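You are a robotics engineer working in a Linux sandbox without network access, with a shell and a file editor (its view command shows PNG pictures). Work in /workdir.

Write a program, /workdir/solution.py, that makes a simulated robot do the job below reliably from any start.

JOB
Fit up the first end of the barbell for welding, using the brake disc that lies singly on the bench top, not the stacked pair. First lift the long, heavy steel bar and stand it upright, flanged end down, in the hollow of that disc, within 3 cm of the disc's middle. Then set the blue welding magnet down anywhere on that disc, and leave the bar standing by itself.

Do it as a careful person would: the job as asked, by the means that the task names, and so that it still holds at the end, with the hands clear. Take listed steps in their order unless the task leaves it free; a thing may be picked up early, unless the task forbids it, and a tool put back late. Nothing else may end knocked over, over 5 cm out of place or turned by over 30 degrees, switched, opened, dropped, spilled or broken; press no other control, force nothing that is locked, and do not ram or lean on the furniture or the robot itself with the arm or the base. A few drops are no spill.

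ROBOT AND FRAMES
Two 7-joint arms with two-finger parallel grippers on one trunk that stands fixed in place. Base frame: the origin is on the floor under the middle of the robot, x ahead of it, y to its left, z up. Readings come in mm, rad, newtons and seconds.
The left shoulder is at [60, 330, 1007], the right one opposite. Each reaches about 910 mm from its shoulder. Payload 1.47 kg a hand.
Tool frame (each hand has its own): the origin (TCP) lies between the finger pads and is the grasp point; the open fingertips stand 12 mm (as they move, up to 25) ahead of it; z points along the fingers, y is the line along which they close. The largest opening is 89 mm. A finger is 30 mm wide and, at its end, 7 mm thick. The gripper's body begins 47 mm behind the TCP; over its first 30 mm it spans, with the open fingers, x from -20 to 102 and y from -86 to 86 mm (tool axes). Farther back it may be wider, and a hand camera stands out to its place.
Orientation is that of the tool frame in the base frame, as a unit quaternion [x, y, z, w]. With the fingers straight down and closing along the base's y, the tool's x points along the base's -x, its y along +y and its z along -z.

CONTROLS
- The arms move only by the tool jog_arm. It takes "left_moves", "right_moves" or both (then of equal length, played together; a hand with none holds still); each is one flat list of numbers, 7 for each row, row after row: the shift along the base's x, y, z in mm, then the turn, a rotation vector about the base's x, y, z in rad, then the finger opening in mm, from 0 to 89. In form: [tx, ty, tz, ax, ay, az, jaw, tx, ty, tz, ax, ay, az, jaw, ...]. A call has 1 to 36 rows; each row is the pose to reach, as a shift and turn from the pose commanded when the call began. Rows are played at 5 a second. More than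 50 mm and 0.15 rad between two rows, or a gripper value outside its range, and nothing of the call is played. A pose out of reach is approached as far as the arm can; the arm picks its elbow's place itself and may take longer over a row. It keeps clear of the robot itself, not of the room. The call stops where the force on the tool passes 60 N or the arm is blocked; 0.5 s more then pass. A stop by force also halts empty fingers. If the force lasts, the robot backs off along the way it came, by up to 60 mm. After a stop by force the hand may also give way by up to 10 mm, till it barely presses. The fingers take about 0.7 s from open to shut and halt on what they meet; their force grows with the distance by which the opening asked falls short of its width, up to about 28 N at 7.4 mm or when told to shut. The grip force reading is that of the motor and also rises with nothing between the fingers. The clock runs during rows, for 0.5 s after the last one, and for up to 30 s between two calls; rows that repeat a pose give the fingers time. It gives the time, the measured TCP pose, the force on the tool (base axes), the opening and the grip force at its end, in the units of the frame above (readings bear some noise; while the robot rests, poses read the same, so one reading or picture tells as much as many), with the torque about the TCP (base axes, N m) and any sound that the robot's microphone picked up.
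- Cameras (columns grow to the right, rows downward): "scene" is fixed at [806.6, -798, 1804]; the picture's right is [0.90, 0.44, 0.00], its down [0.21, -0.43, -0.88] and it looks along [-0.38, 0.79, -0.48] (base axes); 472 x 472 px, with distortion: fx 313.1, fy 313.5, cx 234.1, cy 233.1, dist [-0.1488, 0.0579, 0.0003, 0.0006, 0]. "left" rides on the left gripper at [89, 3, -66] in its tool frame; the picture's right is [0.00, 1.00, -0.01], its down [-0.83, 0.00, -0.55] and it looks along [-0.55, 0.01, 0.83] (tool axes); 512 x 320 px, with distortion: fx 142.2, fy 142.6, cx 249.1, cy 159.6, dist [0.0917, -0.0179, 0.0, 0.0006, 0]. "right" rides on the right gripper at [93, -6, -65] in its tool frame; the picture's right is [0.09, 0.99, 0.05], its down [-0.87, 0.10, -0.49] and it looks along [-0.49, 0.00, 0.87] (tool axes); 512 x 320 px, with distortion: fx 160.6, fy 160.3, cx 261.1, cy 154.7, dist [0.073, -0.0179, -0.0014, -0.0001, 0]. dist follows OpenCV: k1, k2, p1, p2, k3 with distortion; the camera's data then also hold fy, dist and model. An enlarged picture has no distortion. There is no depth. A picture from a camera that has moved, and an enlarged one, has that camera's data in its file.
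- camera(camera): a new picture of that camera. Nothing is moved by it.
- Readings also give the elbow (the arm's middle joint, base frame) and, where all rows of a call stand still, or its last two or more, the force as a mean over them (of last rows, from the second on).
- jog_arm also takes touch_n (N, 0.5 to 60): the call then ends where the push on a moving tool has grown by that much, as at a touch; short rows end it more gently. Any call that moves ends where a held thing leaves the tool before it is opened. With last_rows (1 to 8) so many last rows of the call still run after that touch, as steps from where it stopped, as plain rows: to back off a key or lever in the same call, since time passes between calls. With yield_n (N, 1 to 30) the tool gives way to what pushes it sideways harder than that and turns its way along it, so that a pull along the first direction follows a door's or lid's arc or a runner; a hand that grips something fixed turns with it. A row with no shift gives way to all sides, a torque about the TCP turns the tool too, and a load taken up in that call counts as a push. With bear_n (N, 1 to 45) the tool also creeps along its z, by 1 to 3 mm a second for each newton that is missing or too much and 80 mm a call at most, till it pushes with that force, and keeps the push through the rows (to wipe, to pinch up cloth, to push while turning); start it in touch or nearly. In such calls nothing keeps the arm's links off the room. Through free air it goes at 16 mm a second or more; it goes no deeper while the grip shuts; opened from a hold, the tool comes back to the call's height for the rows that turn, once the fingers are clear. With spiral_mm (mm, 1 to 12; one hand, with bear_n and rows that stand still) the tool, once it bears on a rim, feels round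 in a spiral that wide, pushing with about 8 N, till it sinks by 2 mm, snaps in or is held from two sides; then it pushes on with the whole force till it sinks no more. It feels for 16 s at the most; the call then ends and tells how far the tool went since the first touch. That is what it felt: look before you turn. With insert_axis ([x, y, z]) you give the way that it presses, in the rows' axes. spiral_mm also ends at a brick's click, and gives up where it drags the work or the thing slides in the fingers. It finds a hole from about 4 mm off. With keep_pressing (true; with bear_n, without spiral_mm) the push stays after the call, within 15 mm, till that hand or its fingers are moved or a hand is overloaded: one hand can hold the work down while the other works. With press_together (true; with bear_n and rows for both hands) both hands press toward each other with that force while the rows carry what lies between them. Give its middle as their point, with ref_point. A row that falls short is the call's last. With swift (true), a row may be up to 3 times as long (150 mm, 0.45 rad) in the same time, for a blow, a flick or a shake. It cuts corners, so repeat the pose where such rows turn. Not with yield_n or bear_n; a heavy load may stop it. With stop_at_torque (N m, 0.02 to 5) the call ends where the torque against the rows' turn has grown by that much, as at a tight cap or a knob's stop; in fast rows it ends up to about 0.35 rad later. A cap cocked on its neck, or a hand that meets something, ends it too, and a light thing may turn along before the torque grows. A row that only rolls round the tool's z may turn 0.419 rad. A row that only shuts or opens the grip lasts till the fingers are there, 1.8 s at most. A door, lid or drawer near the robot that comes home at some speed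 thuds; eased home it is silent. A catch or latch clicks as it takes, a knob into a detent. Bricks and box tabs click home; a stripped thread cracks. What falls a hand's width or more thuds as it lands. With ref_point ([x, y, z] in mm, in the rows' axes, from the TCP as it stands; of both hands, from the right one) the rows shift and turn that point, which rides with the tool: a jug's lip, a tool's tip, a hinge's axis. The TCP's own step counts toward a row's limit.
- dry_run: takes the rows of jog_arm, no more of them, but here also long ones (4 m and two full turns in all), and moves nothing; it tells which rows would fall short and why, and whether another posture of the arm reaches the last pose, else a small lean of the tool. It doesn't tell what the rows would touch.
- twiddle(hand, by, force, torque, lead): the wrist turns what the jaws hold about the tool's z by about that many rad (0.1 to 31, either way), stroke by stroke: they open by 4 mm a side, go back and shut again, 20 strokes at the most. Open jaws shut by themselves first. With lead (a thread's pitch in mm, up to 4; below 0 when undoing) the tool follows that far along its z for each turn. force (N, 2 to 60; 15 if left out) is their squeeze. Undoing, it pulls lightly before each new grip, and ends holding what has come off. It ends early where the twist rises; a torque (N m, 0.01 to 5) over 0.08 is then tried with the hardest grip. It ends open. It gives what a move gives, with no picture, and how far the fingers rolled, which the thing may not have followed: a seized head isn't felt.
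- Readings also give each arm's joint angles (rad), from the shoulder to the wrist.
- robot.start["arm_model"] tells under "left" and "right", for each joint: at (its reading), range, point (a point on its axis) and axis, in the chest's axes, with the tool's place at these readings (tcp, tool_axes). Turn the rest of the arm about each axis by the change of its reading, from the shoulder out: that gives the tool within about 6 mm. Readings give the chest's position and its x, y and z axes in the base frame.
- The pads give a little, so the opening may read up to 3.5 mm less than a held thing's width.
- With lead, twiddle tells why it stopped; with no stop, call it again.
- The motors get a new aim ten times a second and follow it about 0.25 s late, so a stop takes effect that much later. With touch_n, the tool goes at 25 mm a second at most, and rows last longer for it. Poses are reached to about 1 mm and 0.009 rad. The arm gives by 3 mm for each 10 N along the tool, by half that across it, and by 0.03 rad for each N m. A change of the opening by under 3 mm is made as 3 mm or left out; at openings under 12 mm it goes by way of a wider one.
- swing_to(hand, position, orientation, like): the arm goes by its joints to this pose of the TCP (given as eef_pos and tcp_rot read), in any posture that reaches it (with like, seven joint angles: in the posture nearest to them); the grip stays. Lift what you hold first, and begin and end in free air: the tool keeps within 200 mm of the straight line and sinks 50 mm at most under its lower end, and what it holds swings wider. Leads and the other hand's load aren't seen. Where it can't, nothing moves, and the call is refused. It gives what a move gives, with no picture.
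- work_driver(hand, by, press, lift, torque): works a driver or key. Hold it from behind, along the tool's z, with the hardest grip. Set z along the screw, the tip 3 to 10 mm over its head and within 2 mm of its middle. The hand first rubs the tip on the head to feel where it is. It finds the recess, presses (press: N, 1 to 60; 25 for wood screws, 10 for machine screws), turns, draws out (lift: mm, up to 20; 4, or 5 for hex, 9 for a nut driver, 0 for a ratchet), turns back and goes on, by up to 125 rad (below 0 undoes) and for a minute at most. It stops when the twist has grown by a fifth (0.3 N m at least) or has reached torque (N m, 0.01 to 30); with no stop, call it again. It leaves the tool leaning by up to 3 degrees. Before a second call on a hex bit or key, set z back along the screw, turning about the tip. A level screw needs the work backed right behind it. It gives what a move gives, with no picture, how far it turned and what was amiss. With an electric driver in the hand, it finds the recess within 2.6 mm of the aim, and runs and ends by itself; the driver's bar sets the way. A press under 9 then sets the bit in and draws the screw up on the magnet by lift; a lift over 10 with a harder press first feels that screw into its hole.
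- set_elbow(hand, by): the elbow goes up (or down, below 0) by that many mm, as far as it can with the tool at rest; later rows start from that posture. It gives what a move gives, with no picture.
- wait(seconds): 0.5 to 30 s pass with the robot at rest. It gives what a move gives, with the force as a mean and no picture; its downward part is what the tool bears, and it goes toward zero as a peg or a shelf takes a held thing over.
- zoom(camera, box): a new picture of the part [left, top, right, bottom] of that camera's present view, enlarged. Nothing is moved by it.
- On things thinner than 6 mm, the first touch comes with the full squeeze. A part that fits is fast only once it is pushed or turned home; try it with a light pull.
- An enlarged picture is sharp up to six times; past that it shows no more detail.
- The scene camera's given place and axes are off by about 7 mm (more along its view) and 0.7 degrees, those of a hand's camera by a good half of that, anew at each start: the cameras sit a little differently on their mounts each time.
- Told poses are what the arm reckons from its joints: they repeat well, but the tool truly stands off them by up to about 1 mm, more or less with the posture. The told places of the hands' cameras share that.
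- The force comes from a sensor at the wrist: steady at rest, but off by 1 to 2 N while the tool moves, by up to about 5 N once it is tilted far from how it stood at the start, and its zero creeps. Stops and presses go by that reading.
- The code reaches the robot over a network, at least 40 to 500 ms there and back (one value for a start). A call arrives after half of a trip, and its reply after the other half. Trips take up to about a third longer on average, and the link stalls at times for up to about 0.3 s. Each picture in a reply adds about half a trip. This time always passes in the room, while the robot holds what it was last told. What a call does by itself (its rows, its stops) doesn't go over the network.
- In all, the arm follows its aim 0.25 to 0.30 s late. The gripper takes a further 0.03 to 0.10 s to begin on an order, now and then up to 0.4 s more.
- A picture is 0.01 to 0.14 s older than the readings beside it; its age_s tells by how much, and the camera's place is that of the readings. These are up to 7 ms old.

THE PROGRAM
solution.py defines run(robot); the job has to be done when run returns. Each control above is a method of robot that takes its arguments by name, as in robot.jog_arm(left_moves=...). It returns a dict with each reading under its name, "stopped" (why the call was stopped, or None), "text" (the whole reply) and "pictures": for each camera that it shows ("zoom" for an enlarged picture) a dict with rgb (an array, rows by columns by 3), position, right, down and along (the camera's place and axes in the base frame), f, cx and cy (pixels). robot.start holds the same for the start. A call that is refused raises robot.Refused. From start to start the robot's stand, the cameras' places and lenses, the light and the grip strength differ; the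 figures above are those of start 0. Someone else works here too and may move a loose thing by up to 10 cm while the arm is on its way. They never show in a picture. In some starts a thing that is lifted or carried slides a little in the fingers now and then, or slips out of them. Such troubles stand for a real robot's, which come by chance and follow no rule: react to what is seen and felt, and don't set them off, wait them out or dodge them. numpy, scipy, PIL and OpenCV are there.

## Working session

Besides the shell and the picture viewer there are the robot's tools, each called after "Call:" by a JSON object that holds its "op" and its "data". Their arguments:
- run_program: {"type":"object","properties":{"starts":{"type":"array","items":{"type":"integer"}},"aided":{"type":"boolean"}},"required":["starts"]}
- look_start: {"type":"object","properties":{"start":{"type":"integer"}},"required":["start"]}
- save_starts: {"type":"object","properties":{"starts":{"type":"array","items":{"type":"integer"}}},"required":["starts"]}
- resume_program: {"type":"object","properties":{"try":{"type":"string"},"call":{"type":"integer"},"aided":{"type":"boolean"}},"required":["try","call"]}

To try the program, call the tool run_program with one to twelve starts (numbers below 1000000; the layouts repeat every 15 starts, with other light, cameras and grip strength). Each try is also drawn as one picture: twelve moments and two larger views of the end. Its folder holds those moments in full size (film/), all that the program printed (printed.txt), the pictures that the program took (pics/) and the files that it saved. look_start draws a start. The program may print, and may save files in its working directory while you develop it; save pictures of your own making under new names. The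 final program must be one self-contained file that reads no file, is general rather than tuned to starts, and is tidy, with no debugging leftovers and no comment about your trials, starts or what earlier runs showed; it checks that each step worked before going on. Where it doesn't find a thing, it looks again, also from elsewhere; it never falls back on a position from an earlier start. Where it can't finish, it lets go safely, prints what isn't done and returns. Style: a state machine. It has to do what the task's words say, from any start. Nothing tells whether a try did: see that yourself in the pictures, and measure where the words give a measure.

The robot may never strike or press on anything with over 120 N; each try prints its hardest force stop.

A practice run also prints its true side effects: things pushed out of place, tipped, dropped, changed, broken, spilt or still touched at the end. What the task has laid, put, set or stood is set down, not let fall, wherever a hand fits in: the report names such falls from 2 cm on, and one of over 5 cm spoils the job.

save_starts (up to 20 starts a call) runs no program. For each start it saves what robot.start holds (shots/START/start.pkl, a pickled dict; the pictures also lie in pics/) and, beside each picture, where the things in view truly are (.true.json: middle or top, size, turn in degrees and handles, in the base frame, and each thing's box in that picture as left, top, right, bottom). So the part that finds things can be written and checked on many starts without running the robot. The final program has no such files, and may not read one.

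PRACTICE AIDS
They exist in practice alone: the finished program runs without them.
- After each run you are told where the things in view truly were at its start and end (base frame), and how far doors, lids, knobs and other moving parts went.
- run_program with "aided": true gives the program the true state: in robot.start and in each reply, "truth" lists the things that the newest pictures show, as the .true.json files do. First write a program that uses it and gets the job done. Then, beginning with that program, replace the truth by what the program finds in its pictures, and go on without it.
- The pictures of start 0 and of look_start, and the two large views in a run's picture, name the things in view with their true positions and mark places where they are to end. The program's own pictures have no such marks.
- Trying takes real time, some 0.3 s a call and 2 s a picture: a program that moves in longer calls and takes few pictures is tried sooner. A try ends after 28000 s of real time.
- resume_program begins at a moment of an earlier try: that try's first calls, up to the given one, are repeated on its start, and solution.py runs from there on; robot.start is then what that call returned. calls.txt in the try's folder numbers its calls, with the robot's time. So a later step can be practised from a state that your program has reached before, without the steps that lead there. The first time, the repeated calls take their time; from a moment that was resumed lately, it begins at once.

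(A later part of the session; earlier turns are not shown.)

```bash
cd /workdir && ls && ls dev dev/src runs && wc -l dev/src/* && cat dev/src/10_geometry* dev/src/20_view* dev/src/30_things*
```

```text
dev
pics
runs
shots
solution.py
start0
dev:
a.png
base.py
build.sh
devlog.py
e1.py
e2.py
e3.py
e4.py
e5.py
ed.py
kin.py
lg.sh
lib.py
m0.png
m1.png
mont.py
pm.py
rig.py
src
src_v1
t_bar.py
t_mask.py
t_plan.py
t_run.py
t_seat.py
t_start.py
tab.py
tab2.py

dev/src:
10_geometry.py
20_view.py
30_things.py
40_world.py
50_body.py
60_job.py

runs:
002_start6
003_start14
005_start0
006_start0
006_start12
006_start14
007_start0
007_start29
007_start44
007_start7
008_start0
008_start11
008_start13
009_start0
009_start11
009_start13
010_start12
010_start14
010_start16
010_start28
010_start29
010_start5
011_start0
011_start13
012_start12
012_start13
012_start14
012_start26
012_start5
012_start9
013_start26
014_start26
015_start26
016_start14
017_start26
018_start101
018_start108
018_start117
018_start14
018_start26
018_start5
  145 dev/src/10_geometry.py
  111 dev/src/20_view.py
  289 dev/src/30_things.py
  201 dev/src/40_world.py
  159 dev/src/50_body.py
  518 dev/src/60_job.py
 1423 total
import collections
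import contextlib
import enum
import itertools

import cv2
import numpy as np
from scipy import ndimage, optimize, signal
from scipy.spatial.transform import Rotation

HANDS = ("left", "right")
UP = np.array([0.0, 0.0, 1.0])
DOWNWARD = np.pi / 2        # pitch of a tool whose fingers point straight down
OPEN = 89.0                 # widest finger opening


# ------------------------------------------------------------------ geometry

def heading(angle):
    """Level unit vector(s) at that angle from the base's x axis."""
    return np.stack([np.cos(angle), np.sin(angle), np.zeros_like(angle)], axis=-1)


def bearing(vector):
    return np.arctan2(vector[1], vector[0])


def span(vector):
    """Length of the level part of the vector(s)."""
    return np.hypot(vector[..., 0], vector[..., 1])


def at_height(point, z):
    return np.array([point[0], point[1], z], float)


def wrap(angle):
    return (angle + np.pi) % (2 * np.pi) - np.pi


def turn(vector):
    return Rotation.from_rotvec(vector).as_matrix()


def turn_between(start, end):
    return Rotation.from_matrix(end @ start.T).as_rotvec()


def tool_axes(yaw, pitch):
    """Tool axes with the fingers toward yaw, dipped by pitch, and the camera on top."""
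    z = heading(yaw) * np.cos(pitch) - UP * np.sin(pitch)
    x = heading(yaw) * np.sin(pitch) + UP * np.cos(pitch)
    return np.column_stack([x, np.cross(z, x), z])


def level_grid(centre, half, step):
    """Square of points around centre at its height, indexed [x, y]."""
    ticks = np.arange(-round(half / step), round(half / step) + 1) * step
    x, y = np.meshgrid(ticks, ticks, indexing="ij")
    return centre + np.stack([x, y, np.zeros_like(x)], axis=-1)


class Arm:
    """Kinematics and rough shape of one arm."""

    # Balls (x, y, z, radius) in the tool frame that cover the hand and the wrist.
    HAND = np.array([[0, 45, -5, 22], [0, -45, -5, 22], [0, 55, -55, 35], [0, -55, -55, 35],
                     [85, 0, -72, 32], [0, 0, -105, 55], [0, 0, -170, 48], [0, 0, -245, 52]], float)
    FOLDED = 230        # least distance from the shoulder to the wrist

    def __init__(self, model, chest):
        self.zero = np.array(model["at"])
        self.limits = np.array(model["range"])
        self.points = np.array(model["point"]) + chest
        self.axes = np.array(model["axis"])
        self.axes /= np.linalg.norm(self.axes, axis=1, keepdims=True)
        self.tcp = np.array(model["tcp"]) + chest
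        self.tool = Rotation.from_matrix(np.array(model["tool_axes"]).T).as_matrix()
        self.shoulder = self.points[0]
        tcp, axes, points, _ = self.forward(np.zeros(7))
        self.wrist = (points[4] - tcp) @ axes
        self.stretch = np.linalg.norm(points[3] - points[0]) + np.linalg.norm(points[4] - points[3]) - 20

    def forward(self, joints):
        """TCP, tool axes, joint points and joint axes in that posture."""
        rot, shift, points, axes = np.eye(3), np.zeros(3), [], []
        turns = turn(self.axes * (joints - self.zero)[:, None])
        for point, axis, own in zip(self.points, self.axes, turns):
            points.append(rot @ point + shift)
            axes.append(rot @ axis)
            rot = rot @ own
            shift = points[-1] - rot @ point
        return rot @ self.tcp + shift, rot @ self.tool, np.array(points), np.array(axes)

    def solve(self, position, axes, seed):
        """Posture near seed for that pose (any orientation if axes is None); None if there is none."""
        joints = np.clip(seed, self.limits[:, 0] + 0.2, self.limits[:, 1] - 0.2)
        for _ in range(60):
            tcp, tool, points, joint_axes = self.forward(joints)
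            error, jacobian = (position - tcp) / 300, np.cross(joint_axes, tcp - points).T / 300
            if axes is not None:
                error, jacobian = np.append(error, turn_between(tool, axes)), np.vstack([jacobian, joint_axes.T])
            if np.linalg.norm(error) < 1e-3:
                return joints
            change = jacobian.T @ np.linalg.solve(jacobian @ jacobian.T + 0.003 * np.eye(len(error)), error)
            joints = joints + change * min(1, 0.3 / np.abs(change).max())
            joints = np.clip(joints, self.limits[:, 0] + 0.2, self.limits[:, 1] - 0.2)
        return None

    def outward(self, position):
        return bearing(position - self.shoulder)

    def posture(self, position, pitch, yaw=None):
        """Elbow-up posture for that TCP position; the tool faces away from the shoulder unless yaw is given."""
        outward = self.outward(position)
        yaw = outward if yaw is None else yaw
        sense = np.sign(self.axes[0, 2])
        seed = [sense * outward, 0, 0, 1.5, 0, pitch, sense * wrap(outward - yaw)]
        return self.solve(position, tool_axes(yaw, pitch), seed)

    def around(self, outward, radius, z):
        return at_height(self.shoulder + radius * heading(outward), z)

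    def heights(self, distance, pitch):
        """Least and greatest height of the outward-facing tool at that distance from the shoulder."""
        forward, _, up = tool_axes(0.0, pitch) @ self.wrist
        rise = np.square([self.FOLDED, self.stretch]) - (distance + forward) ** 2
        return np.where(rise > 0, self.shoulder[2] - up + np.sqrt(np.abs(rise)), 0)

    def path(self, start, goal, step):
        """Postures from start to goal, about step rad apart, that keep the TCP on a straight line."""
        count = int(np.abs((goal - start) * [1, 1, 1, 1, 1, 1, 0.5]).max() / step) + 2
        line = np.linspace(self.forward(start)[0], self.forward(goal)[0], count)
        seeds = np.linspace(start, goal, count)
        postures = [self.solve(position, None, seed) for position, seed in zip(line, seeds)]
        return [seed if posture is None else posture for posture, seed in zip(postures, seeds)][1:]

    def balls(self, joints):
        """Balls (x, y, z, radius) that cover the hand, then the rest of the arm."""
        tcp, axes, points, joint_axes = self.forward(joints)
        bend = points[4] - joint_axes[4] * ((points[4] - points[3]) @ joint_axes[4])
        links = np.vstack([np.linspace(points[4], bend, 7), np.linspace(points[3], points[0], 6),
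                           np.linspace(points[0], points[0] - 240 * UP, 4)])
        return np.vstack([np.column_stack([tcp + self.HAND[:, :3] @ axes.T, self.HAND[:, 3]]),
                          np.column_stack([links, np.full(len(links), 62.0)])])


# ------------------------------------------------------------------ pictures

class View:
    """One picture, with its camera model and a mask of what the robot itself hides."""

    def __init__(self, camera, picture, mounts):
        self.camera, self.mounts = camera, mounts
        self.told_origin = np.array(picture["position"], float)
        self.told_axes = np.column_stack([picture["right"], picture["down"], picture["along"]])
        self.focal = np.array([picture["f"], picture.get("fy", picture["f"])])
        self.centre = np.array([picture["cx"], picture["cy"]])
        dist = picture.get("dist")
        self.dist = np.zeros(5) if dist is None else np.array(dist, float)
        rgb = cv2.GaussianBlur(np.asarray(picture["rgb"], np.float32), (0, 0), 0.6)
        self.grey = rgb.mean(axis=2)
        self.shade = np.log(self.grey + 12)
        red, green, blue = np.moveaxis((rgb + 4) / np.median((rgb + 4) / (self.grey[..., None] + 4), axis=(0, 1)), 2, 0)
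        self.blue = blue - np.maximum(red, 0.5 * (red + green))
        self.blueness = self.blue / (blue + 20)
        self.clear = np.full(self.grey.shape, np.inf)      # how far each pixel sees before it meets the robot

        radii = np.linspace(0, 2.6, 261)
        bent = radii * self._bulge(radii ** 2)
        self.widest = radii[np.argmax(bent)]
        self.unbend = bent[radii <= self.widest], radii[radii <= self.widest]

    def _bulge(self, r2):
        return 1 + r2 * (self.dist[0] + r2 * (self.dist[1] + r2 * self.dist[4]))

    def pose(self):
        """Origin and axes of the camera, with the estimated error of its mount taken out."""
        error = self.mounts[self.camera]
        return self.told_origin + self.told_axes @ error[:3], self.told_axes @ turn(error[3:])

    @property
    def origin(self):
        return self.pose()[0]

    def local(self, points):
        origin, axes = self.pose()
        return (points - origin) @ axes

    def pixel_size(self, point):
        """Millimetres that one pixel covers at that point."""
        return max(self.local(point)[2], 0.5 * np.linalg.norm(point - self.origin)) / self.focal[0]

    def project(self, points):
        """Pixels of the points; far off the picture for those that the lens cannot show."""
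        local = self.local(points)
        depth = np.maximum(local[..., 2], 1e-3)
        x, y = np.clip(local[..., 0] / depth, -9, 9), np.clip(local[..., 1] / depth, -9, 9)
        r2, (p1, p2) = x * x + y * y, self.dist[2:4]
        bulge = self._bulge(r2)
        bent = np.stack([x * bulge + 2 * p1 * x * y + p2 * (r2 + 2 * x * x),
                         y * bulge + 2 * p2 * x * y + p1 * (r2 + 2 * y * y)], axis=-1)
        return np.where((r2 < self.widest ** 2)[..., None], bent * self.focal + self.centre, -1e4)

    def rays(self, pixels):
        """Unit directions in the base frame through the pixels."""
        bent = (pixels - self.centre) / self.focal
        radius = np.linalg.norm(bent, axis=-1, keepdims=True) + 1e-9
        local = np.concatenate([bent * np.interp(radius, *self.unbend) / radius, np.ones_like(radius)], axis=-1)
        return (local / np.linalg.norm(local, axis=-1, keepdims=True)) @ self.pose()[1].T

    def sample(self, channel, points):
        """Values of a channel where the points show; NaN where they do not."""
        where = self.project(points).reshape(-1, 2).T[::-1]
        values = ndimage.map_coordinates(channel, where, order=1, cval=np.nan).reshape(points.shape[:-1])
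        clear = ndimage.map_coordinates(self.clear, where, order=0).reshape(points.shape[:-1])
        return np.where(np.linalg.norm(points - self.origin, axis=-1) < clear, values, np.nan)

    def shows(self, points):
        return np.isfinite(self.sample(self.grey, points))

    def mask_robot(self, balls, own_hand=None):
        """Hide the robot's balls, and the gripper (tcp, axes, opening) that carries this camera."""
        rows, columns = self.grey.shape
        v, u = np.mgrid[1.5:rows:4, 1.5:columns:4]
        rays = self.rays(np.stack([u, v], axis=-1))
        offsets = balls[:, :3] - self.origin
        along = rays @ offsets.T
        inside = balls[:, 3] ** 2 - (offsets ** 2).sum(axis=1) + along ** 2
        clear = np.where((along > 0) & (inside > 0), along - np.sqrt(np.abs(inside)), np.inf).min(axis=-1)
        if own_hand:
            tcp, axes, opening = own_hand
            eye, local, gap = (self.origin - tcp) @ axes, rays @ axes + 1e-9, opening / 2
            boxes = [[[-22, -58, -200], [22, 58, -45]], [[-40, -40, -200], [50, 40, -50]]]
            for side in (1, -1):
                boxes += [[[-17, side * (gap - 3), -45], [17, side * (gap + 11), 27 - 0.28 * gap]],
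                          [[-20, side * (gap - 6), -110], [20, side * (gap + 44), -32]]]
            for box in np.array(boxes):
                first, second = (box[0] - eye) / local, (box[1] - eye) / local
                enter, leave = np.minimum(first, second).max(axis=-1), np.maximum(first, second).min(axis=-1)
                clear[(leave > enter) & (leave > 0)] = 0
        self.clear = cv2.resize(clear, (columns, rows), interpolation=cv2.INTER_NEAREST)


def make_view(camera, picture, mounts, arms, readings):
    view = View(camera, picture, mounts)
    balls, own_hand = [], None
    for hand, arm in arms.items():
        cover = arm.balls(np.array(readings[hand + "_joint angles"]))
        if hand == camera:
            cover = cover[len(Arm.HAND):]
            own_hand = (np.array(readings[hand + "_eef_pos"]),
                        Rotation.from_quat(readings[hand + "_tcp_rot"]).as_matrix(), readings[hand + "_width"])
        balls.append(cover)
    view.mask_robot(np.vstack(balls), own_hand)
    return view


# ------------------------------------------------------------------ things

class Thing:
    """A thing at one place: a vector of parameters, a prior on it and the sightings of it.

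    A kind of thing can `spot` itself in a view near a guess, which gives the parameters that
    explain that view alone; `marks` are the points that stand for such a sighting, and `misfit`
    tells in mm how far the rays to them pass from the thing with other parameters.
    """

    VIEWS_NEEDED = 1        # to tell where it has been moved to

    def __init__(self, guess, doubt):
        self.state = np.array(guess, float)
        self.prior, self.doubt = self.state.copy(), np.array(doubt, float)
        self.spread = self.doubt.copy()
        self.sightings = []

    @property
    def place(self):
        return self.state[:3].copy()

    def uncertainty(self):
        return np.hypot(*self.spread[:2])

    def renewed(self, guess, doubt=None):
        """The same thing at another place; parameters with a doubt of 0 are carried over."""
        doubt = np.array(doubt or self.MOVED, float)
        return type(self)(np.where(doubt > 0, guess, self.state), np.where(doubt > 0, doubt, self.spread))

    def sighting(self, view, state, marks):
        blur = np.hypot(self.NOISE[0], self.NOISE[1] * np.array([view.pixel_size(mark) for mark in marks]))
        return Sighting(view, state, view.local(marks), blur)


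class Sighting:
    def __init__(self, view, state, local, blur):
        self.view, self.state, self.local, self.blur = view, state, local, blur

    def residuals(self, thing, state):
        origin, axes = self.view.pose()
        return (thing.misfit(state, origin, self.local @ axes.T).T / self.blur).ravel()


def cut_plane(origin, rays, point, normal=UP):
    return origin + rays * (((point - origin) @ normal) / (rays @ normal))[..., None]


class Magnet(Thing):
    """State: middle of the top face (x, y, z), bearing of the tip, width from the back to the tip."""

    OUTLINE = np.array([[-0.5, -0.76], [-0.12, -0.76], [0.5, -0.13], [0.5, 0.13], [-0.12, 0.76], [-0.5, 0.76]])
    AREA, CENTROID, THICKNESS = 1.13, -0.085, 0.205     # in units of the width
    UNKNOWN = [200, 200, 200, 3, 8]
    MOVED = [200, 200, 0, 3, 0]
    NOISE = (1.5, 0.8)

    @property
    def bottom(self):
        return self.state[2] - self.THICKNESS * self.state[4]

    @classmethod
    def corners(cls, state):
        along, across = heading(state[3]), heading(state[3] + np.pi / 2)
        return state[:3] + state[4] * cls.OUTLINE @ np.array([along, across])

    def misfit(self, state, origin, rays):
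        return (cut_plane(origin, rays, state[:3]) - self.corners(state))[:, :2]

    @staticmethod
    def blue_rays(view):
        """Rays to the middles of the blue patches of a view."""
        _, _, stats, middles = cv2.connectedComponentsWithStats((view.blueness > 0.24).astype(np.uint8))
        rays = view.rays(middles[1:][stats[1:, cv2.CC_STAT_AREA] >= 20])
        return rays[rays[:, 2] < -0.15]

    def spot(self, view, reach=140):
        places = cut_plane(view.origin, self.blue_rays(view), self.place)
        fits = [self._fit(view, place) for place in places if span(place - self.place) < reach]
        error, state = min(fits, key=lambda fit: fit[0], default=(1, None))
        return self.sighting(view, state, self.corners(state)) if error < 0.075 else None

    def _fit(self, view, place):
        """Share of the blue patch at that place that the best outline leaves unexplained, and its state."""
        width, step = self.state[4], 2.0
        grid = level_grid(place, 1.25 * width, step).reshape(-1, 3)
        blue, blueness = view.sample(view.blue, grid), view.sample(view.blueness, grid)
        core = (blueness > 0.24) & (span(grid - place) < 0.5 * width)
        if core.sum() < 150:
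            return 1, None
        seen = np.isfinite(blue)
        blue, blueness = blue - np.clip(np.nanmedian(blue), None, 0), blueness - np.nanpercentile(blueness, 45)
        mask = np.minimum(blue / np.percentile(blue[core], 30), 1.3 * blueness / max(np.median(blueness[core]), 0.1) - 0.1)
        grid, mask = grid[seen], np.clip(1.4 * mask[seen] - 0.2, 0, 1)
        softness = 1.5 + 1.5 * view.pixel_size(place)

        def state_of(p):
            return np.array([p[0], p[1], place[2], p[2], p[3]])

        def difference(p):
            corners = self.corners(state_of(p))
            inward = np.cross(UP, np.roll(corners, -1, axis=0) - corners)
            inward /= np.linalg.norm(inward, axis=1, keepdims=True)
            depth = (grid @ inward.T - (corners * inward).sum(axis=1)).min(axis=1)
            return np.clip(0.5 + depth / softness, 0, 1) - mask

        middle = mask @ grid / mask.sum()
        starts = [np.array([*(middle - self.CENTROID * width * heading(yaw))[:2], yaw, width])
                  for yaw in np.linspace(-np.pi, np.pi, 24, endpoint=False)]
        best = optimize.least_squares(difference, min(starts, key=lambda p: (difference(p) ** 2).sum()),
                                      x_scale=[1, 1, 0.02, 1], max_nfev=25)
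        state = state_of(best.x)
        if not 0.75 < state[4] / width < 1.3 or view.shows(self.corners(state)).sum() < 5:
            return 1, None
        return 2 * best.cost * step ** 2 / (self.AREA * state[4] ** 2), state


class Disc(Thing):
    """State: middle of the upper rim (x, y, z), radius, lean of the axis toward x and y."""

    HOLLOW, FLOOR, BORE = 0.575, 0.485, 0.262       # radii, in units of the disc's
    UNKNOWN = [200, 200, 60, 30, 0.002, 0.002]
    MOVED = [200, 200, 0, 0, 0, 0]
    NOISE = (2.0, 1.0)

    @property
    def radius(self):
        return self.state[3]

    @staticmethod
    def frame(state):
        return turn([-state[5], state[4], 0])

    @classmethod
    def circle(cls, state, share=1.0, count=4, depth=0.0):
        ring = heading(np.arange(count) * 2 * np.pi / count) * state[3]
        return state[:3] + (np.multiply.outer(share, ring) - depth * UP) @ cls.frame(state).T

    def misfit(self, state, origin, rays):
        hits = cut_plane(origin, rays, state[:3], self.frame(state)[:, 2])
        return np.linalg.norm(hits - state[:3], axis=1) - state[3]

    @staticmethod
    def evidence(view, grid, radii):
        """For each radius and grid point, how well edges run round it where a disc has its rims."""
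        step = np.linalg.norm(grid[1, 0] - grid[0, 0])
        shade = ndimage.gaussian_filter(view.sample(view.shade, grid), 0.7, truncate=2)
        slope = np.gradient(shade, axis=0) + 1j * np.gradient(shade, axis=1)
        slope = np.nan_to_num(slope) / step
        field = slope ** 2 / (np.abs(slope) ** 2 + 0.008 ** 2)
        maps = []
        for radius in radii:
            offsets = level_grid(np.zeros(3), radius + 10, step)
            distance = span(offsets)
            outer = np.exp(-0.5 * ((distance - radius) / 3) ** 2)
            inner = np.exp(-0.5 * ((distance - 0.63 * radius) / 5) ** 2)
            kernel = (outer / outer.sum() + inner / inner.sum()) / 2
            kernel = kernel * np.exp(-2j * np.arctan2(offsets[..., 1], offsets[..., 0]))
            maps.append(signal.fftconvolve(field, kernel, mode="same").real)
        return np.array(maps)

    def spot(self, view, reach=140):
        grid = self.place + level_grid(np.zeros(3), reach + 1.2 * self.radius, 2.5) @ self.frame(self.state).T
        slack = 0.02 + min(0.1, 2 * self.spread[3] / self.radius)
        radii = self.radius * np.linspace(1 - slack, 1 + slack, 1 + 2 * round(slack / 0.02))
        score = self.evidence(view, grid, radii) * (span(grid - self.place) < reach)
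        size, *cell = np.unravel_index(score.argmax(), score.shape)
        state = np.array([*grid[tuple(cell)], radii[size], *self.state[4:]])
        seen = view.shows(self.circle(state, np.array([0.63, 1.0]), 36)).mean()
        if seen < 0.6 or score.max() < 0.5 * seen:
            return None
        state = self._fit_rim(view, state)
        return self.sighting(view, state, self.circle(state))

    def _fit_rim(self, view, state):
        reach = 4 + view.pixel_size(state[:3])
        offsets = np.linspace(-reach, reach, 25)
        points = self.circle(state, 1 + offsets / state[3], 90)
        edge = np.abs(np.gradient(ndimage.gaussian_filter(view.sample(view.shade, points), (1.5, 1)), axis=0))
        seen = np.isfinite(edge).all(axis=0)
        edge = np.nan_to_num(edge) * np.exp(-0.5 * (offsets / reach) ** 2)[:, None]
        frame = self.frame(state)
        rim = ((points[edge.argmax(axis=0), np.arange(90)][seen] - state[:3]) @ frame)[:, :2]
        x, y, radius = optimize.least_squares(lambda p: np.linalg.norm(rim - p[:2], axis=1) - p[2],
                                              [0, 0, state[3]], loss="cauchy").x
        return np.array([*(state[:3] + frame @ [x, y, 0]), radius, *state[4:]])

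    def hollowness(self, view, depth):
        """How much brighter the floor of the hollow is than its wall; NaN if they don't show."""
        floor = view.sample(view.shade, self.circle(self.state, np.array([0.08, 0.2]), 16, depth))
        wall = view.sample(view.shade, self.circle(self.state, self.HOLLOW, 32))
        return np.median(floor) - np.median(wall)


class Bar(Thing):
    """State: a point of the axis (x, y and a fixed z), radius, lean toward x and y."""

    UNKNOWN = [200, 200, 1e-3, 2, 0.002, 0.002]
    MOVED = [200, 200, 0, 0, 0.002, 0.002]
    LEANING = [200, 200, 1e-3, 0, 0.05, 0.05]
    HELD = [6, 6, 1e-3, 0, 0.05, 0.05]
    NOISE = (0.9, 0.6)
    VIEWS_NEEDED = 2

    @property
    def radius(self):
        return self.state[3]

    @property
    def lean(self):
        return np.array([*self.state[4:], 0])

    def axis_at(self, z, state=None):
        state = self.state if state is None else state
        return state[:3] + np.multiply.outer(z - state[2], [*state[4:], 1])

    def misfit(self, state, origin, rays):
        normals = np.cross([*state[4:], 1], rays)
        normals /= np.linalg.norm(normals, axis=1, keepdims=True)
        return normals @ (origin - state[:3]) - np.array([-1, -1, 1, 1]) * state[3]

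    @staticmethod
    def darkness(view, points, radius):
        """0 to 1 for each point: is it in a dark upright stripe of that radius? NaN if hidden."""
        side = np.cross(UP, points - view.origin)
        side *= radius / (np.linalg.norm(side, axis=-1, keepdims=True) + 1e-9)
        a, b, c, d = view.sample(view.shade, points + np.multiply.outer([-1.5, -0.55, 0.55, 1.5], side))
        return np.clip(np.minimum(a - b, d - c) / 0.3, 0, 1)

    @classmethod
    def evidence(cls, view, grid, heights, radius, lean=0 * UP):
        """For each grid point, the number of heights that speak for a bar through it, less those against."""
        points = grid[..., None, :] + np.outer(heights - grid[0, 0, 2], UP + lean)
        return np.nansum(cls.darkness(view, points, radius) - 0.4, axis=-1)

    def likeliest_lean(self, views, pivot, ends):
        """The lean of a bar through pivot that the views speak for most."""
        leans = level_grid(np.zeros(3), 0.18, 0.006).reshape(-1, 3)
        rises = np.linspace(ends[0] + 60, ends[1] - 40, 30) - pivot[2]
        points = pivot + rises[:, None] * (UP + leans)[:, None]
        score = sum(np.nansum(self.darkness(view, points, self.radius) - 0.4, axis=-1) for view in views)
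        return leans[(score - 10 * span(leans)).argmax(), :2]

    def _shown(self, view, state, ends, count):
        """Points of the axis between ends that the view shows, evenly spread over the picture."""
        distance = span(self.axis_at(view.origin[2], state) - view.origin)
        elevations = np.linspace(*np.arctan2(np.add(ends, (60, -40)) - view.origin[2], distance), count)
        axis = self.axis_at(view.origin[2] + distance * np.tan(elevations), state)
        return axis[np.isfinite(self.darkness(view, axis, self.radius))]

    def spot(self, view, ends, reach=140):
        heights = self._shown(view, self.state, ends, 50)[:, 2]
        if len(heights) < 8:
            heights = np.linspace(ends[0] + 60, ends[1] - 40, 30)
        grid = level_grid(self.place, reach, 3.0)
        away = span(grid - self.place)
        score = self.evidence(view, grid, heights, self.radius, self.lean) * (1 - 0.4 * np.minimum(away / 30, 1))
        score -= away / 1000
        state = np.array([*grid[np.unravel_index(score.argmax(), score.shape)], *self.state[3:]])
        axis = self._shown(view, state, ends, 160)
        if score.max() < 1.2 or len(axis) < 25 or self.darkness(view, axis, self.radius).mean() < 0.5:
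            return None
        return self._fit_edges(view, state, axis)

    def _fit_edges(self, view, state, axis):
        side = heading(bearing(state[:3] - view.origin) + np.pi / 2)
        offsets = np.linspace(-0.4, 2.4, 113) * self.radius
        ends = axis[[0, -1]]
        share = (axis[:, 2] - ends[0, 2]) / (ends[1, 2] - ends[0, 2])
        blend = np.column_stack([1 - share, share])
        pixel = np.array([view.pixel_size(point) for point in axis])
        edges = []
        for sign in (-1, 1):
            grey = view.sample(view.grey, axis[:, None] + sign * np.outer(offsets, side))
            grey = ndimage.gaussian_filter1d(grey, 1.5, axis=1)
            rise = np.nan_to_num(np.gradient(grey, axis=1) / (np.nanmean(grey, axis=1, keepdims=True) + 12))
            rise = np.maximum(rise, 0)
            rise /= rise.max(axis=1, keepdims=True) + 0.02
            lines = np.array(list(itertools.product(range(16, 97, 2), repeat=2)))
            columns = np.rint(lines @ blend.T).astype(int)
            line = offsets[columns[rise[np.arange(len(axis)), columns].sum(axis=1).argmax()]]
            rise *= np.abs(offsets - line[:, None]) < (1 + pixel)[:, None]
            found, weight = offsets[rise.argmax(axis=1)], rise.max(axis=1) / (0.5 + pixel)
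            edges.append(sign * np.linalg.lstsq(blend * weight[:, None], found * weight, rcond=None)[0])
        if np.abs((edges[1] - edges[0]) / (2 * self.radius) - 1).max() > 0.45:
            return None
        return self.sighting(view, state, np.vstack([ends + np.outer(edge, side) for edge in edges]))
```

```bash
cd /workdir && cat dev/src/40_world* dev/src/50_body*
```

```text
# ------------------------------------------------------------------ the world as seen

class World:
    """Where the things are and how the cameras sit on their mounts, fitted to all sightings together."""

    MOUNT_DOUBT = {"left": [3, 3, 4, 0.006, 0.006, 0.006], "right": [3, 3, 4, 0.006, 0.006, 0.006],
                   "scene": [6, 6, 9, 0.011, 0.011, 0.011]}
    SURPRISE = 14       # growth of the fit's cost from which a sighting contradicts the earlier ones

    def __init__(self):
        self.mounts = {camera: np.zeros(6) for camera in self.MOUNT_DOUBT}
        self.magnet = self.disc = self.bar = None
        self.former = []            # things at places that they have left; they still calibrate the cameras
        self.gauge = None           # the magnet as first found, which gives the height of the bench
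        self.bar_length = 700.0     # at the least
        self.bar_raised = 0.0       # height of its foot above the bench, at the most
        self.cost = 0.0

    @property
    def bench(self):
        return self.gauge.bottom

    @property
    def bar_ends(self):
        return self.bench + self.bar_raised, self.bench + self.bar_length

    def adjust(self, *extra):
        """Fit things and mounts; the growth of the cost since the last fit."""
        things = [thing for thing in (self.magnet, self.disc, self.bar, *self.former, *extra) if thing]
        cuts = np.cumsum([6] * len(self.mounts) + [len(thing.state) for thing in things])[:-1]
        prior = np.concatenate([np.zeros(6 * len(self.mounts))] + [thing.prior for thing in things])
        doubt = np.concatenate([*self.MOUNT_DOUBT.values()] + [thing.doubt for thing in things])
        now = np.concatenate([*self.mounts.values()] + [thing.state for thing in things])

        def residuals(scaled):
            parts = np.split(prior + scaled * doubt, cuts)
            self.mounts.update(zip(self.MOUNT_DOUBT, parts))
            for thing, state in zip(things, parts[len(self.mounts):]):
                thing.state = state
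            return np.concatenate([scaled] + [sighting.residuals(thing, thing.state)
                                              for thing in things for sighting in thing.sightings])

        fit = optimize.least_squares(residuals, (now - prior) / doubt, method="lm", ftol=1e-3)
        residuals(fit.x)
        spread = np.sqrt(np.diag(np.linalg.inv(fit.jac.T @ fit.jac))) * doubt
        for thing, part in zip(things, np.split(spread, cuts)[len(self.mounts):]):
            thing.spread = part
        growth, self.cost = fit.cost - self.cost, fit.cost
        return growth

    def spot(self, thing, view, reach=140):
        if isinstance(thing, Bar):
            return thing.spot(view, self.bar_ends, reach)
        return thing.spot(view, reach)

    def _accept(self, thing, sightings, *extra):
        """Add the sightings to the thing unless they contradict what is known."""
        thing.sightings += sightings
        if self.adjust(*extra) < self.SURPRISE:
            return True
        del thing.sightings[-len(sightings):]
        self.adjust()
        return False

    def track(self, name, views, reach=140):
        """Look for a known thing in new views; how far it lies from where it was taken to be, or None."""
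        thing = getattr(self, name)
        before = thing.place
        sightings = [s for s in (self.spot(thing, view, reach) for view in views) if s]
        sightings.sort(key=lambda sighting: sighting.blur.mean())
        for count in range(len(sightings), 0, -1):
            for group in map(list, itertools.combinations(sightings, count)):
                if self._accept(thing, group):
                    return span(thing.place - before)
                moved = thing.renewed(group[0].state)
                if count >= thing.VIEWS_NEEDED and self._accept(moved, group, moved):
                    self.replace(name, moved)
                    return span(moved.place - before)
        return None

    def replace(self, name, thing):
        old = getattr(self, name)
        if old and (old is self.gauge or len(old.sightings) > 3):
            self.former.append(old)
        setattr(self, name, thing)
        self.adjust()

    def gauge_bar(self, views, pivot, doubt):
        """Measure anew the axis of the bar, which passes near pivot; true if the views fix its lean."""
        lean = self.bar.likeliest_lean(views, pivot, self.bar_ends)
        bar = self.bar.renewed([*pivot, 0, *lean], doubt)
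        if not self._confirm(bar, views, 12) or bar.spread[4:].max() > 0.012:
            return False
        self.replace("bar", bar)
        return True

    def off_centre(self, views=()):
        """From the bar's foot to the disc's middle; each view that shows both tells the part across its sight."""
        miss = (self.disc.place - self.bar.axis_at(self.bench))[:2]
        rows, values = [*np.eye(2) / 4], [*miss / 4]
        for view in views:
            disc, bar = self.spot(self.disc, view, 12), self.spot(self.bar, view, 12)
            if disc and bar:
                normal = view.pose()[1] @ np.cross(*(bar.local[:2] + bar.local[2:]))
                normal /= np.linalg.norm(normal) * (0.3 + 0.3 * view.pixel_size(self.disc.place))
                rows.append(normal[:2])
                values.append(normal @ (at_height(disc.state, self.bench) - view.origin))
        return at_height(np.linalg.lstsq(np.array(rows), values, rcond=None)[0], 0)

    def measure_bar(self, views):
        """Follow the standing bar upward as far as the views show it; true if they show where it ends."""
        lengths = np.arange(100, 1600, 10)
        axis = self.bar.axis_at(self.bench + lengths)
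        score = np.cumsum(np.nansum([Bar.darkness(view, axis, self.bar.radius) - 0.4 for view in views], axis=0))
        self.bar_length = max(self.bar_length, lengths[score.argmax()])
        return score.max() - score[-1] > 2

    def _confirm(self, thing, views, reach):
        """Gather sightings of a candidate; true if views from different places agree on it."""
        for _ in range(2):
            thing.sightings = [s for s in (self.spot(thing, view, reach) for view in views) if s]
            while len(thing.sightings) > 1:
                self.adjust(thing)
                costs = [(sighting.residuals(thing, thing.state) ** 2).sum() / 2 for sighting in thing.sightings]
                if max(costs) < self.SURPRISE / 2:
                    break
                thing.sightings.pop(int(np.argmax(costs)))
        self.adjust()
        return len(thing.sightings) > 1 and thing.uncertainty() < 20

    def find_magnet(self, views):
        rays = [(view.origin, ray) for view in views for ray in Magnet.blue_rays(view)]
        places = []
        for (a, u), (b, v) in itertools.combinations(rays, 2):
            if np.linalg.norm(a - b) > 100 and abs(u @ v) < 0.99:
                s, t = np.linalg.lstsq(np.column_stack([u, -v]), b - a, rcond=None)[0]
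                place, gap = (a + s * u + b + t * v) / 2, np.linalg.norm(a + s * u - b - t * v)
                if gap < 10 + 0.02 * (s + t) and 600 < place[2] < 1200 and span(place) < 1100:
                    places.append((gap, place))
        tried, found = [], []
        for _, place in sorted(places, key=lambda entry: entry[0]):
            if all(np.linalg.norm(place - other) > 50 for other in tried):
                tried.append(place)
                magnet = Magnet([*place, 0, 67], Magnet.UNKNOWN)
                first = next((s for s in (magnet.spot(view, 60) for view in views) if s), None)
                if first:
                    magnet = Magnet([*place, first.state[3], 67], Magnet.UNKNOWN)
                    if self._confirm(magnet, views, 60):
                        found.append(magnet)
        if found:
            self.replace("magnet", max(found, key=lambda magnet: len(magnet.sightings)))
            self.gauge = self.gauge or self.magnet
        return bool(found)

    def _peaks(self, grid, maps, views, count):
        """The places that the views' evidence maps favour most, allowing for the cameras' errors."""
        step = grid[1, 0, 0] - grid[0, 0, 0]
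        total = sum(ndimage.maximum_filter(values, 1 + 2 * round((24 if view.camera == "scene" else 10) / step))
                    for values, view in zip(maps, views))
        total = ndimage.gaussian_filter(total, 1.0)
        for _ in range(count):
            place = grid[np.unravel_index(total.argmax(), total.shape)]
            total[span(grid - place) < 80] = -np.inf
            yield place

    def find_disc(self, views):
        """The disc that lies on the bench by itself with its hollow up."""
        grid = level_grid(np.array([500, 100, self.bench + 45]), 1000, 4.0)[110:-100]
        maps = [Disc.evidence(view, grid, np.arange(104, 150, 5)).max(axis=0) for view in views]
        for place in self._peaks(grid, maps, views, 4):
            disc = Disc([*place, 126, 0, 0], Disc.UNKNOWN)
            if self._confirm(disc, views, 45):
                height = disc.place[2] - self.bench
                hollowness = [disc.hollowness(sighting.view, 0.5 * height) for sighting in disc.sightings]
                if 0.2 < height / disc.radius < 0.48 and max(np.nan_to_num(hollowness)) > 0.25:
                    self.disc = disc
                    break
        self.adjust()

    def find_bar(self, views):
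        grid = level_grid(np.array([500, 100, self.bench + 450]), 900, 6.0)[80:-70]
        heights = self.bench + np.linspace(50, 780, 18)
        maps = [Bar.evidence(view, grid, heights, 15) for view in views]
        for place in self._peaks(grid, maps, views, 3):
            bar = Bar([*place, 15, 0, 0], Bar.UNKNOWN)
            if self._confirm(bar, views, 40):
                self.bar = bar
                break
        self.adjust()

    def find_all(self, views):
        """Search the views for what has not been found yet; the names of what is still missing."""
        if not self.magnet:
            self.find_magnet(views)
        if self.gauge and not self.bar:
            self.find_bar(views)
        if self.gauge and not self.disc:
            self.find_disc(views)
        return [name for name in ("bar", "disc", "magnet") if not getattr(self, name)]


# ------------------------------------------------------------------ the robot

class Trouble(Exception):
    """A step of the job cannot be done."""


def other(hand):
    return HANDS[hand == "left"]


class Body:
    """The robot's controls and its latest readings."""

    def __init__(self, robot, world):
        self.robot, self.world, self.readings = robot, world, robot.start
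        chest = np.array(robot.start["chest position"])
        self.arms = {hand: Arm(robot.start["arm_model"][hand], chest) for hand in HANDS}
        self.jaws = dict.fromkeys(HANDS, OPEN)
        self.tares = {}

    def read(self, hand, name):
        return np.array(self.readings[f"{hand}_{name}"], float)

    def position(self, hand):
        return self.read(hand, "eef_pos")

    def axes(self, hand):
        return Rotation.from_quat(self.read(hand, "tcp_rot")).as_matrix()

    def joints(self, hand):
        return self.read(hand, "joint angles")

    def width(self, hand):
        return float(self.read(hand, "width"))

    def rest(self, seconds=0.5):
        self.readings = self.robot.wait(seconds=seconds)

    def tare(self, hands):
        self.rest()
        self.tares.update({hand: (self.read(hand, "ft_force"), self.read(hand, "torque")) for hand in hands})

    def force(self, hand):
        return self.read(hand, "ft_force") - self.tares[hand][0]

    def torque(self, hand):
        return self.read(hand, "torque") - self.tares[hand][1]

    def load(self, *hands):
        """Weight that the hands have taken up since they were tared."""
        return -sum(self.force(hand)[2] for hand in hands)

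    def view(self, camera, picture):
        return make_view(camera, picture, self.world.mounts, self.arms, self.readings)

    def look(self, *cameras):
        return [self.view(camera, self.robot.camera(camera=camera)["pictures"][camera]) for camera in cameras]

    def close_up(self, view, points):
        """An enlarged view of the points, by a camera that still stands as it did for view."""
        pixels = np.clip(view.project(points), 0, view.grey.shape[::-1])
        box = np.append(pixels.min(axis=0), pixels.max(axis=0)).astype(int).tolist()
        try:
            return self.view(view.camera, self.robot.zoom(camera=view.camera, box=box)["pictures"]["zoom"])
        except self.robot.Refused:
            return view

    def toward(self, hand, position, axes=None):
        """The move (shift and turn, six numbers) that takes the hand to a pose."""
        twist = np.zeros(3) if axes is None else turn_between(self.axes(hand), axes)
        return np.append(position - self.position(hand), twist)

    def _rows(self, rows):
        return {f"{hand}_moves": [float(value) for row in own for value in (*row, self.jaws[hand])]
                for hand, own in rows.items()}

    def reaches(self, moves):
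        rows = self._rows({hand: [move] for hand, move in moves.items()})
        return "every row is in reach" in self.robot.dry_run(**rows)["text"]

    def jog(self, moves, step=25, pause=0, **options):
        """Make each hand's move in rows of step mm; true if it neither stopped nor fell short."""
        count = int(max(max(np.linalg.norm(move[:3]) / step, np.linalg.norm(move[3:]) / min(0.12, step / 200))
                        for move in moves.values())) + 1
        for done in range(0, count, 30):
            shares = np.arange(1, min(30, count - done) + 1) / count
            shares = np.append(shares, [shares[-1]] * pause)
            rows = {hand: np.outer(shares, move) for hand, move in moves.items()}
            self.readings = self.robot.jog_arm(**self._rows(rows), **options)
            if self.readings["stopped"] or "out of reach" in self.readings["text"]:
                return False
        return True

    def shift(self, hands, shift, **options):
        return self.jog({hand: np.append(shift, np.zeros(3)) for hand in hands}, **options)

    def grip(self, hands, opening, pause=0):
        self.jaws.update(dict.fromkeys(hands, opening))
        self.shift(hands, np.zeros(3), pause=pause)

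    def room(self, hand, joints):
        """Least gap between the arm in that posture and the bar or the other arm."""
        balls, others = self.arms[hand].balls(joints), self.arms[other(hand)].balls(self.joints(other(hand)))
        gaps = (np.linalg.norm(balls[:, None, :3] - others[:, :3], axis=-1) - others[:, 3]).min(axis=1)
        bar = self.world.bar
        if bar:
            gaps = np.minimum(gaps, span(balls[:, :3] - bar.axis_at(balls[:, 2])) - bar.radius)
        return (gaps - balls[:, 3]).min()

    def drawn_in(self, hand, outward, pitch=0.45):
        """Posture with the hand high up and close to its shoulder."""
        arm = self.arms[hand]
        return arm.posture(arm.around(outward, 200 + 60 * np.cos(pitch), arm.shoulder[2] + 450 - 70 * pitch), pitch)

    def route(self, hand, goal):
        """Postures by way of which the arm gets to goal with room to spare; None if there are none."""
        arm, start = self.arms[hand], self.joints(hand)
        needed = min(40, self.room(hand, start) - 5, self.room(hand, goal) - 5)
        here, there = arm.outward(self.position(hand)), arm.outward(arm.forward(goal)[0])
        for detour in ([], [(there, 0.45)], [(here, 0.45)], [(here, 0.45), (there, 0.45)],
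                       [(here, DOWNWARD), (there, DOWNWARD)]):
            stops = [start, *(self.drawn_in(hand, *stop) for stop in detour), goal]
            legs = list(zip(stops, stops[1:]))
            if all(self.room(hand, joints) > needed for leg in legs for joints in arm.path(*leg, 0.1)):
                return [joints for leg in legs for joints in arm.path(*leg, 0.55)]
        return None

    def travel(self, hand, *goals):
        """Take the arm to the first of these postures that it can get to."""
        for goal in goals:
            route = goal is not None and self.room(hand, goal) > 25 and self.route(hand, goal)
            if route and all(self._hop(hand, joints) for joints in route):
                return
        raise Trouble(f"the {hand} arm finds no free way")

    def _hop(self, hand, joints):
        """Move the tool to where that posture has it; then set the joints right, if they have strayed."""
        position, axes, _, _ = self.arms[hand].forward(joints)
        self.jog({hand: self.toward(hand, position, axes)})
        if not self.readings["stopped"] and np.abs(self.joints(hand) - joints).max() > 0.3:
            with contextlib.suppress(self.robot.Refused):
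                self.readings = self.robot.swing_to(hand=hand, position=position.tolist(), like=joints.tolist(),
                                                    orientation=Rotation.from_matrix(axes).as_quat().tolist())
        return not self.readings["stopped"] and np.linalg.norm(self.position(hand) - position) < 15

    def park(self, hand):
        self.travel(hand, *(self.drawn_in(hand, outward) for outward in (0.0, 0.5, -0.5)))

    def watch(self, hand, target, aside=0):
        """Bring a hand's camera to a near, free view of target, or that far to the arm's own side of it."""
        arm, z = self.arms[hand], max(self.world.bench + 300, self.arms[hand].shoulder[2] + 130)
        distance, postures = span(target - arm.shoulder), []
        for radius in np.linspace(np.clip(distance - 200, 280, 720), 280, 6):
            outward = arm.outward(target) + np.sign(arm.shoulder[1]) * aside / radius
            dip = np.arctan2(z + 100 - target[2], distance - radius + 20)
            postures.append(arm.posture(arm.around(outward, radius, z), max(dip - 0.62, -0.8)))
        self.travel(hand, *postures)
```

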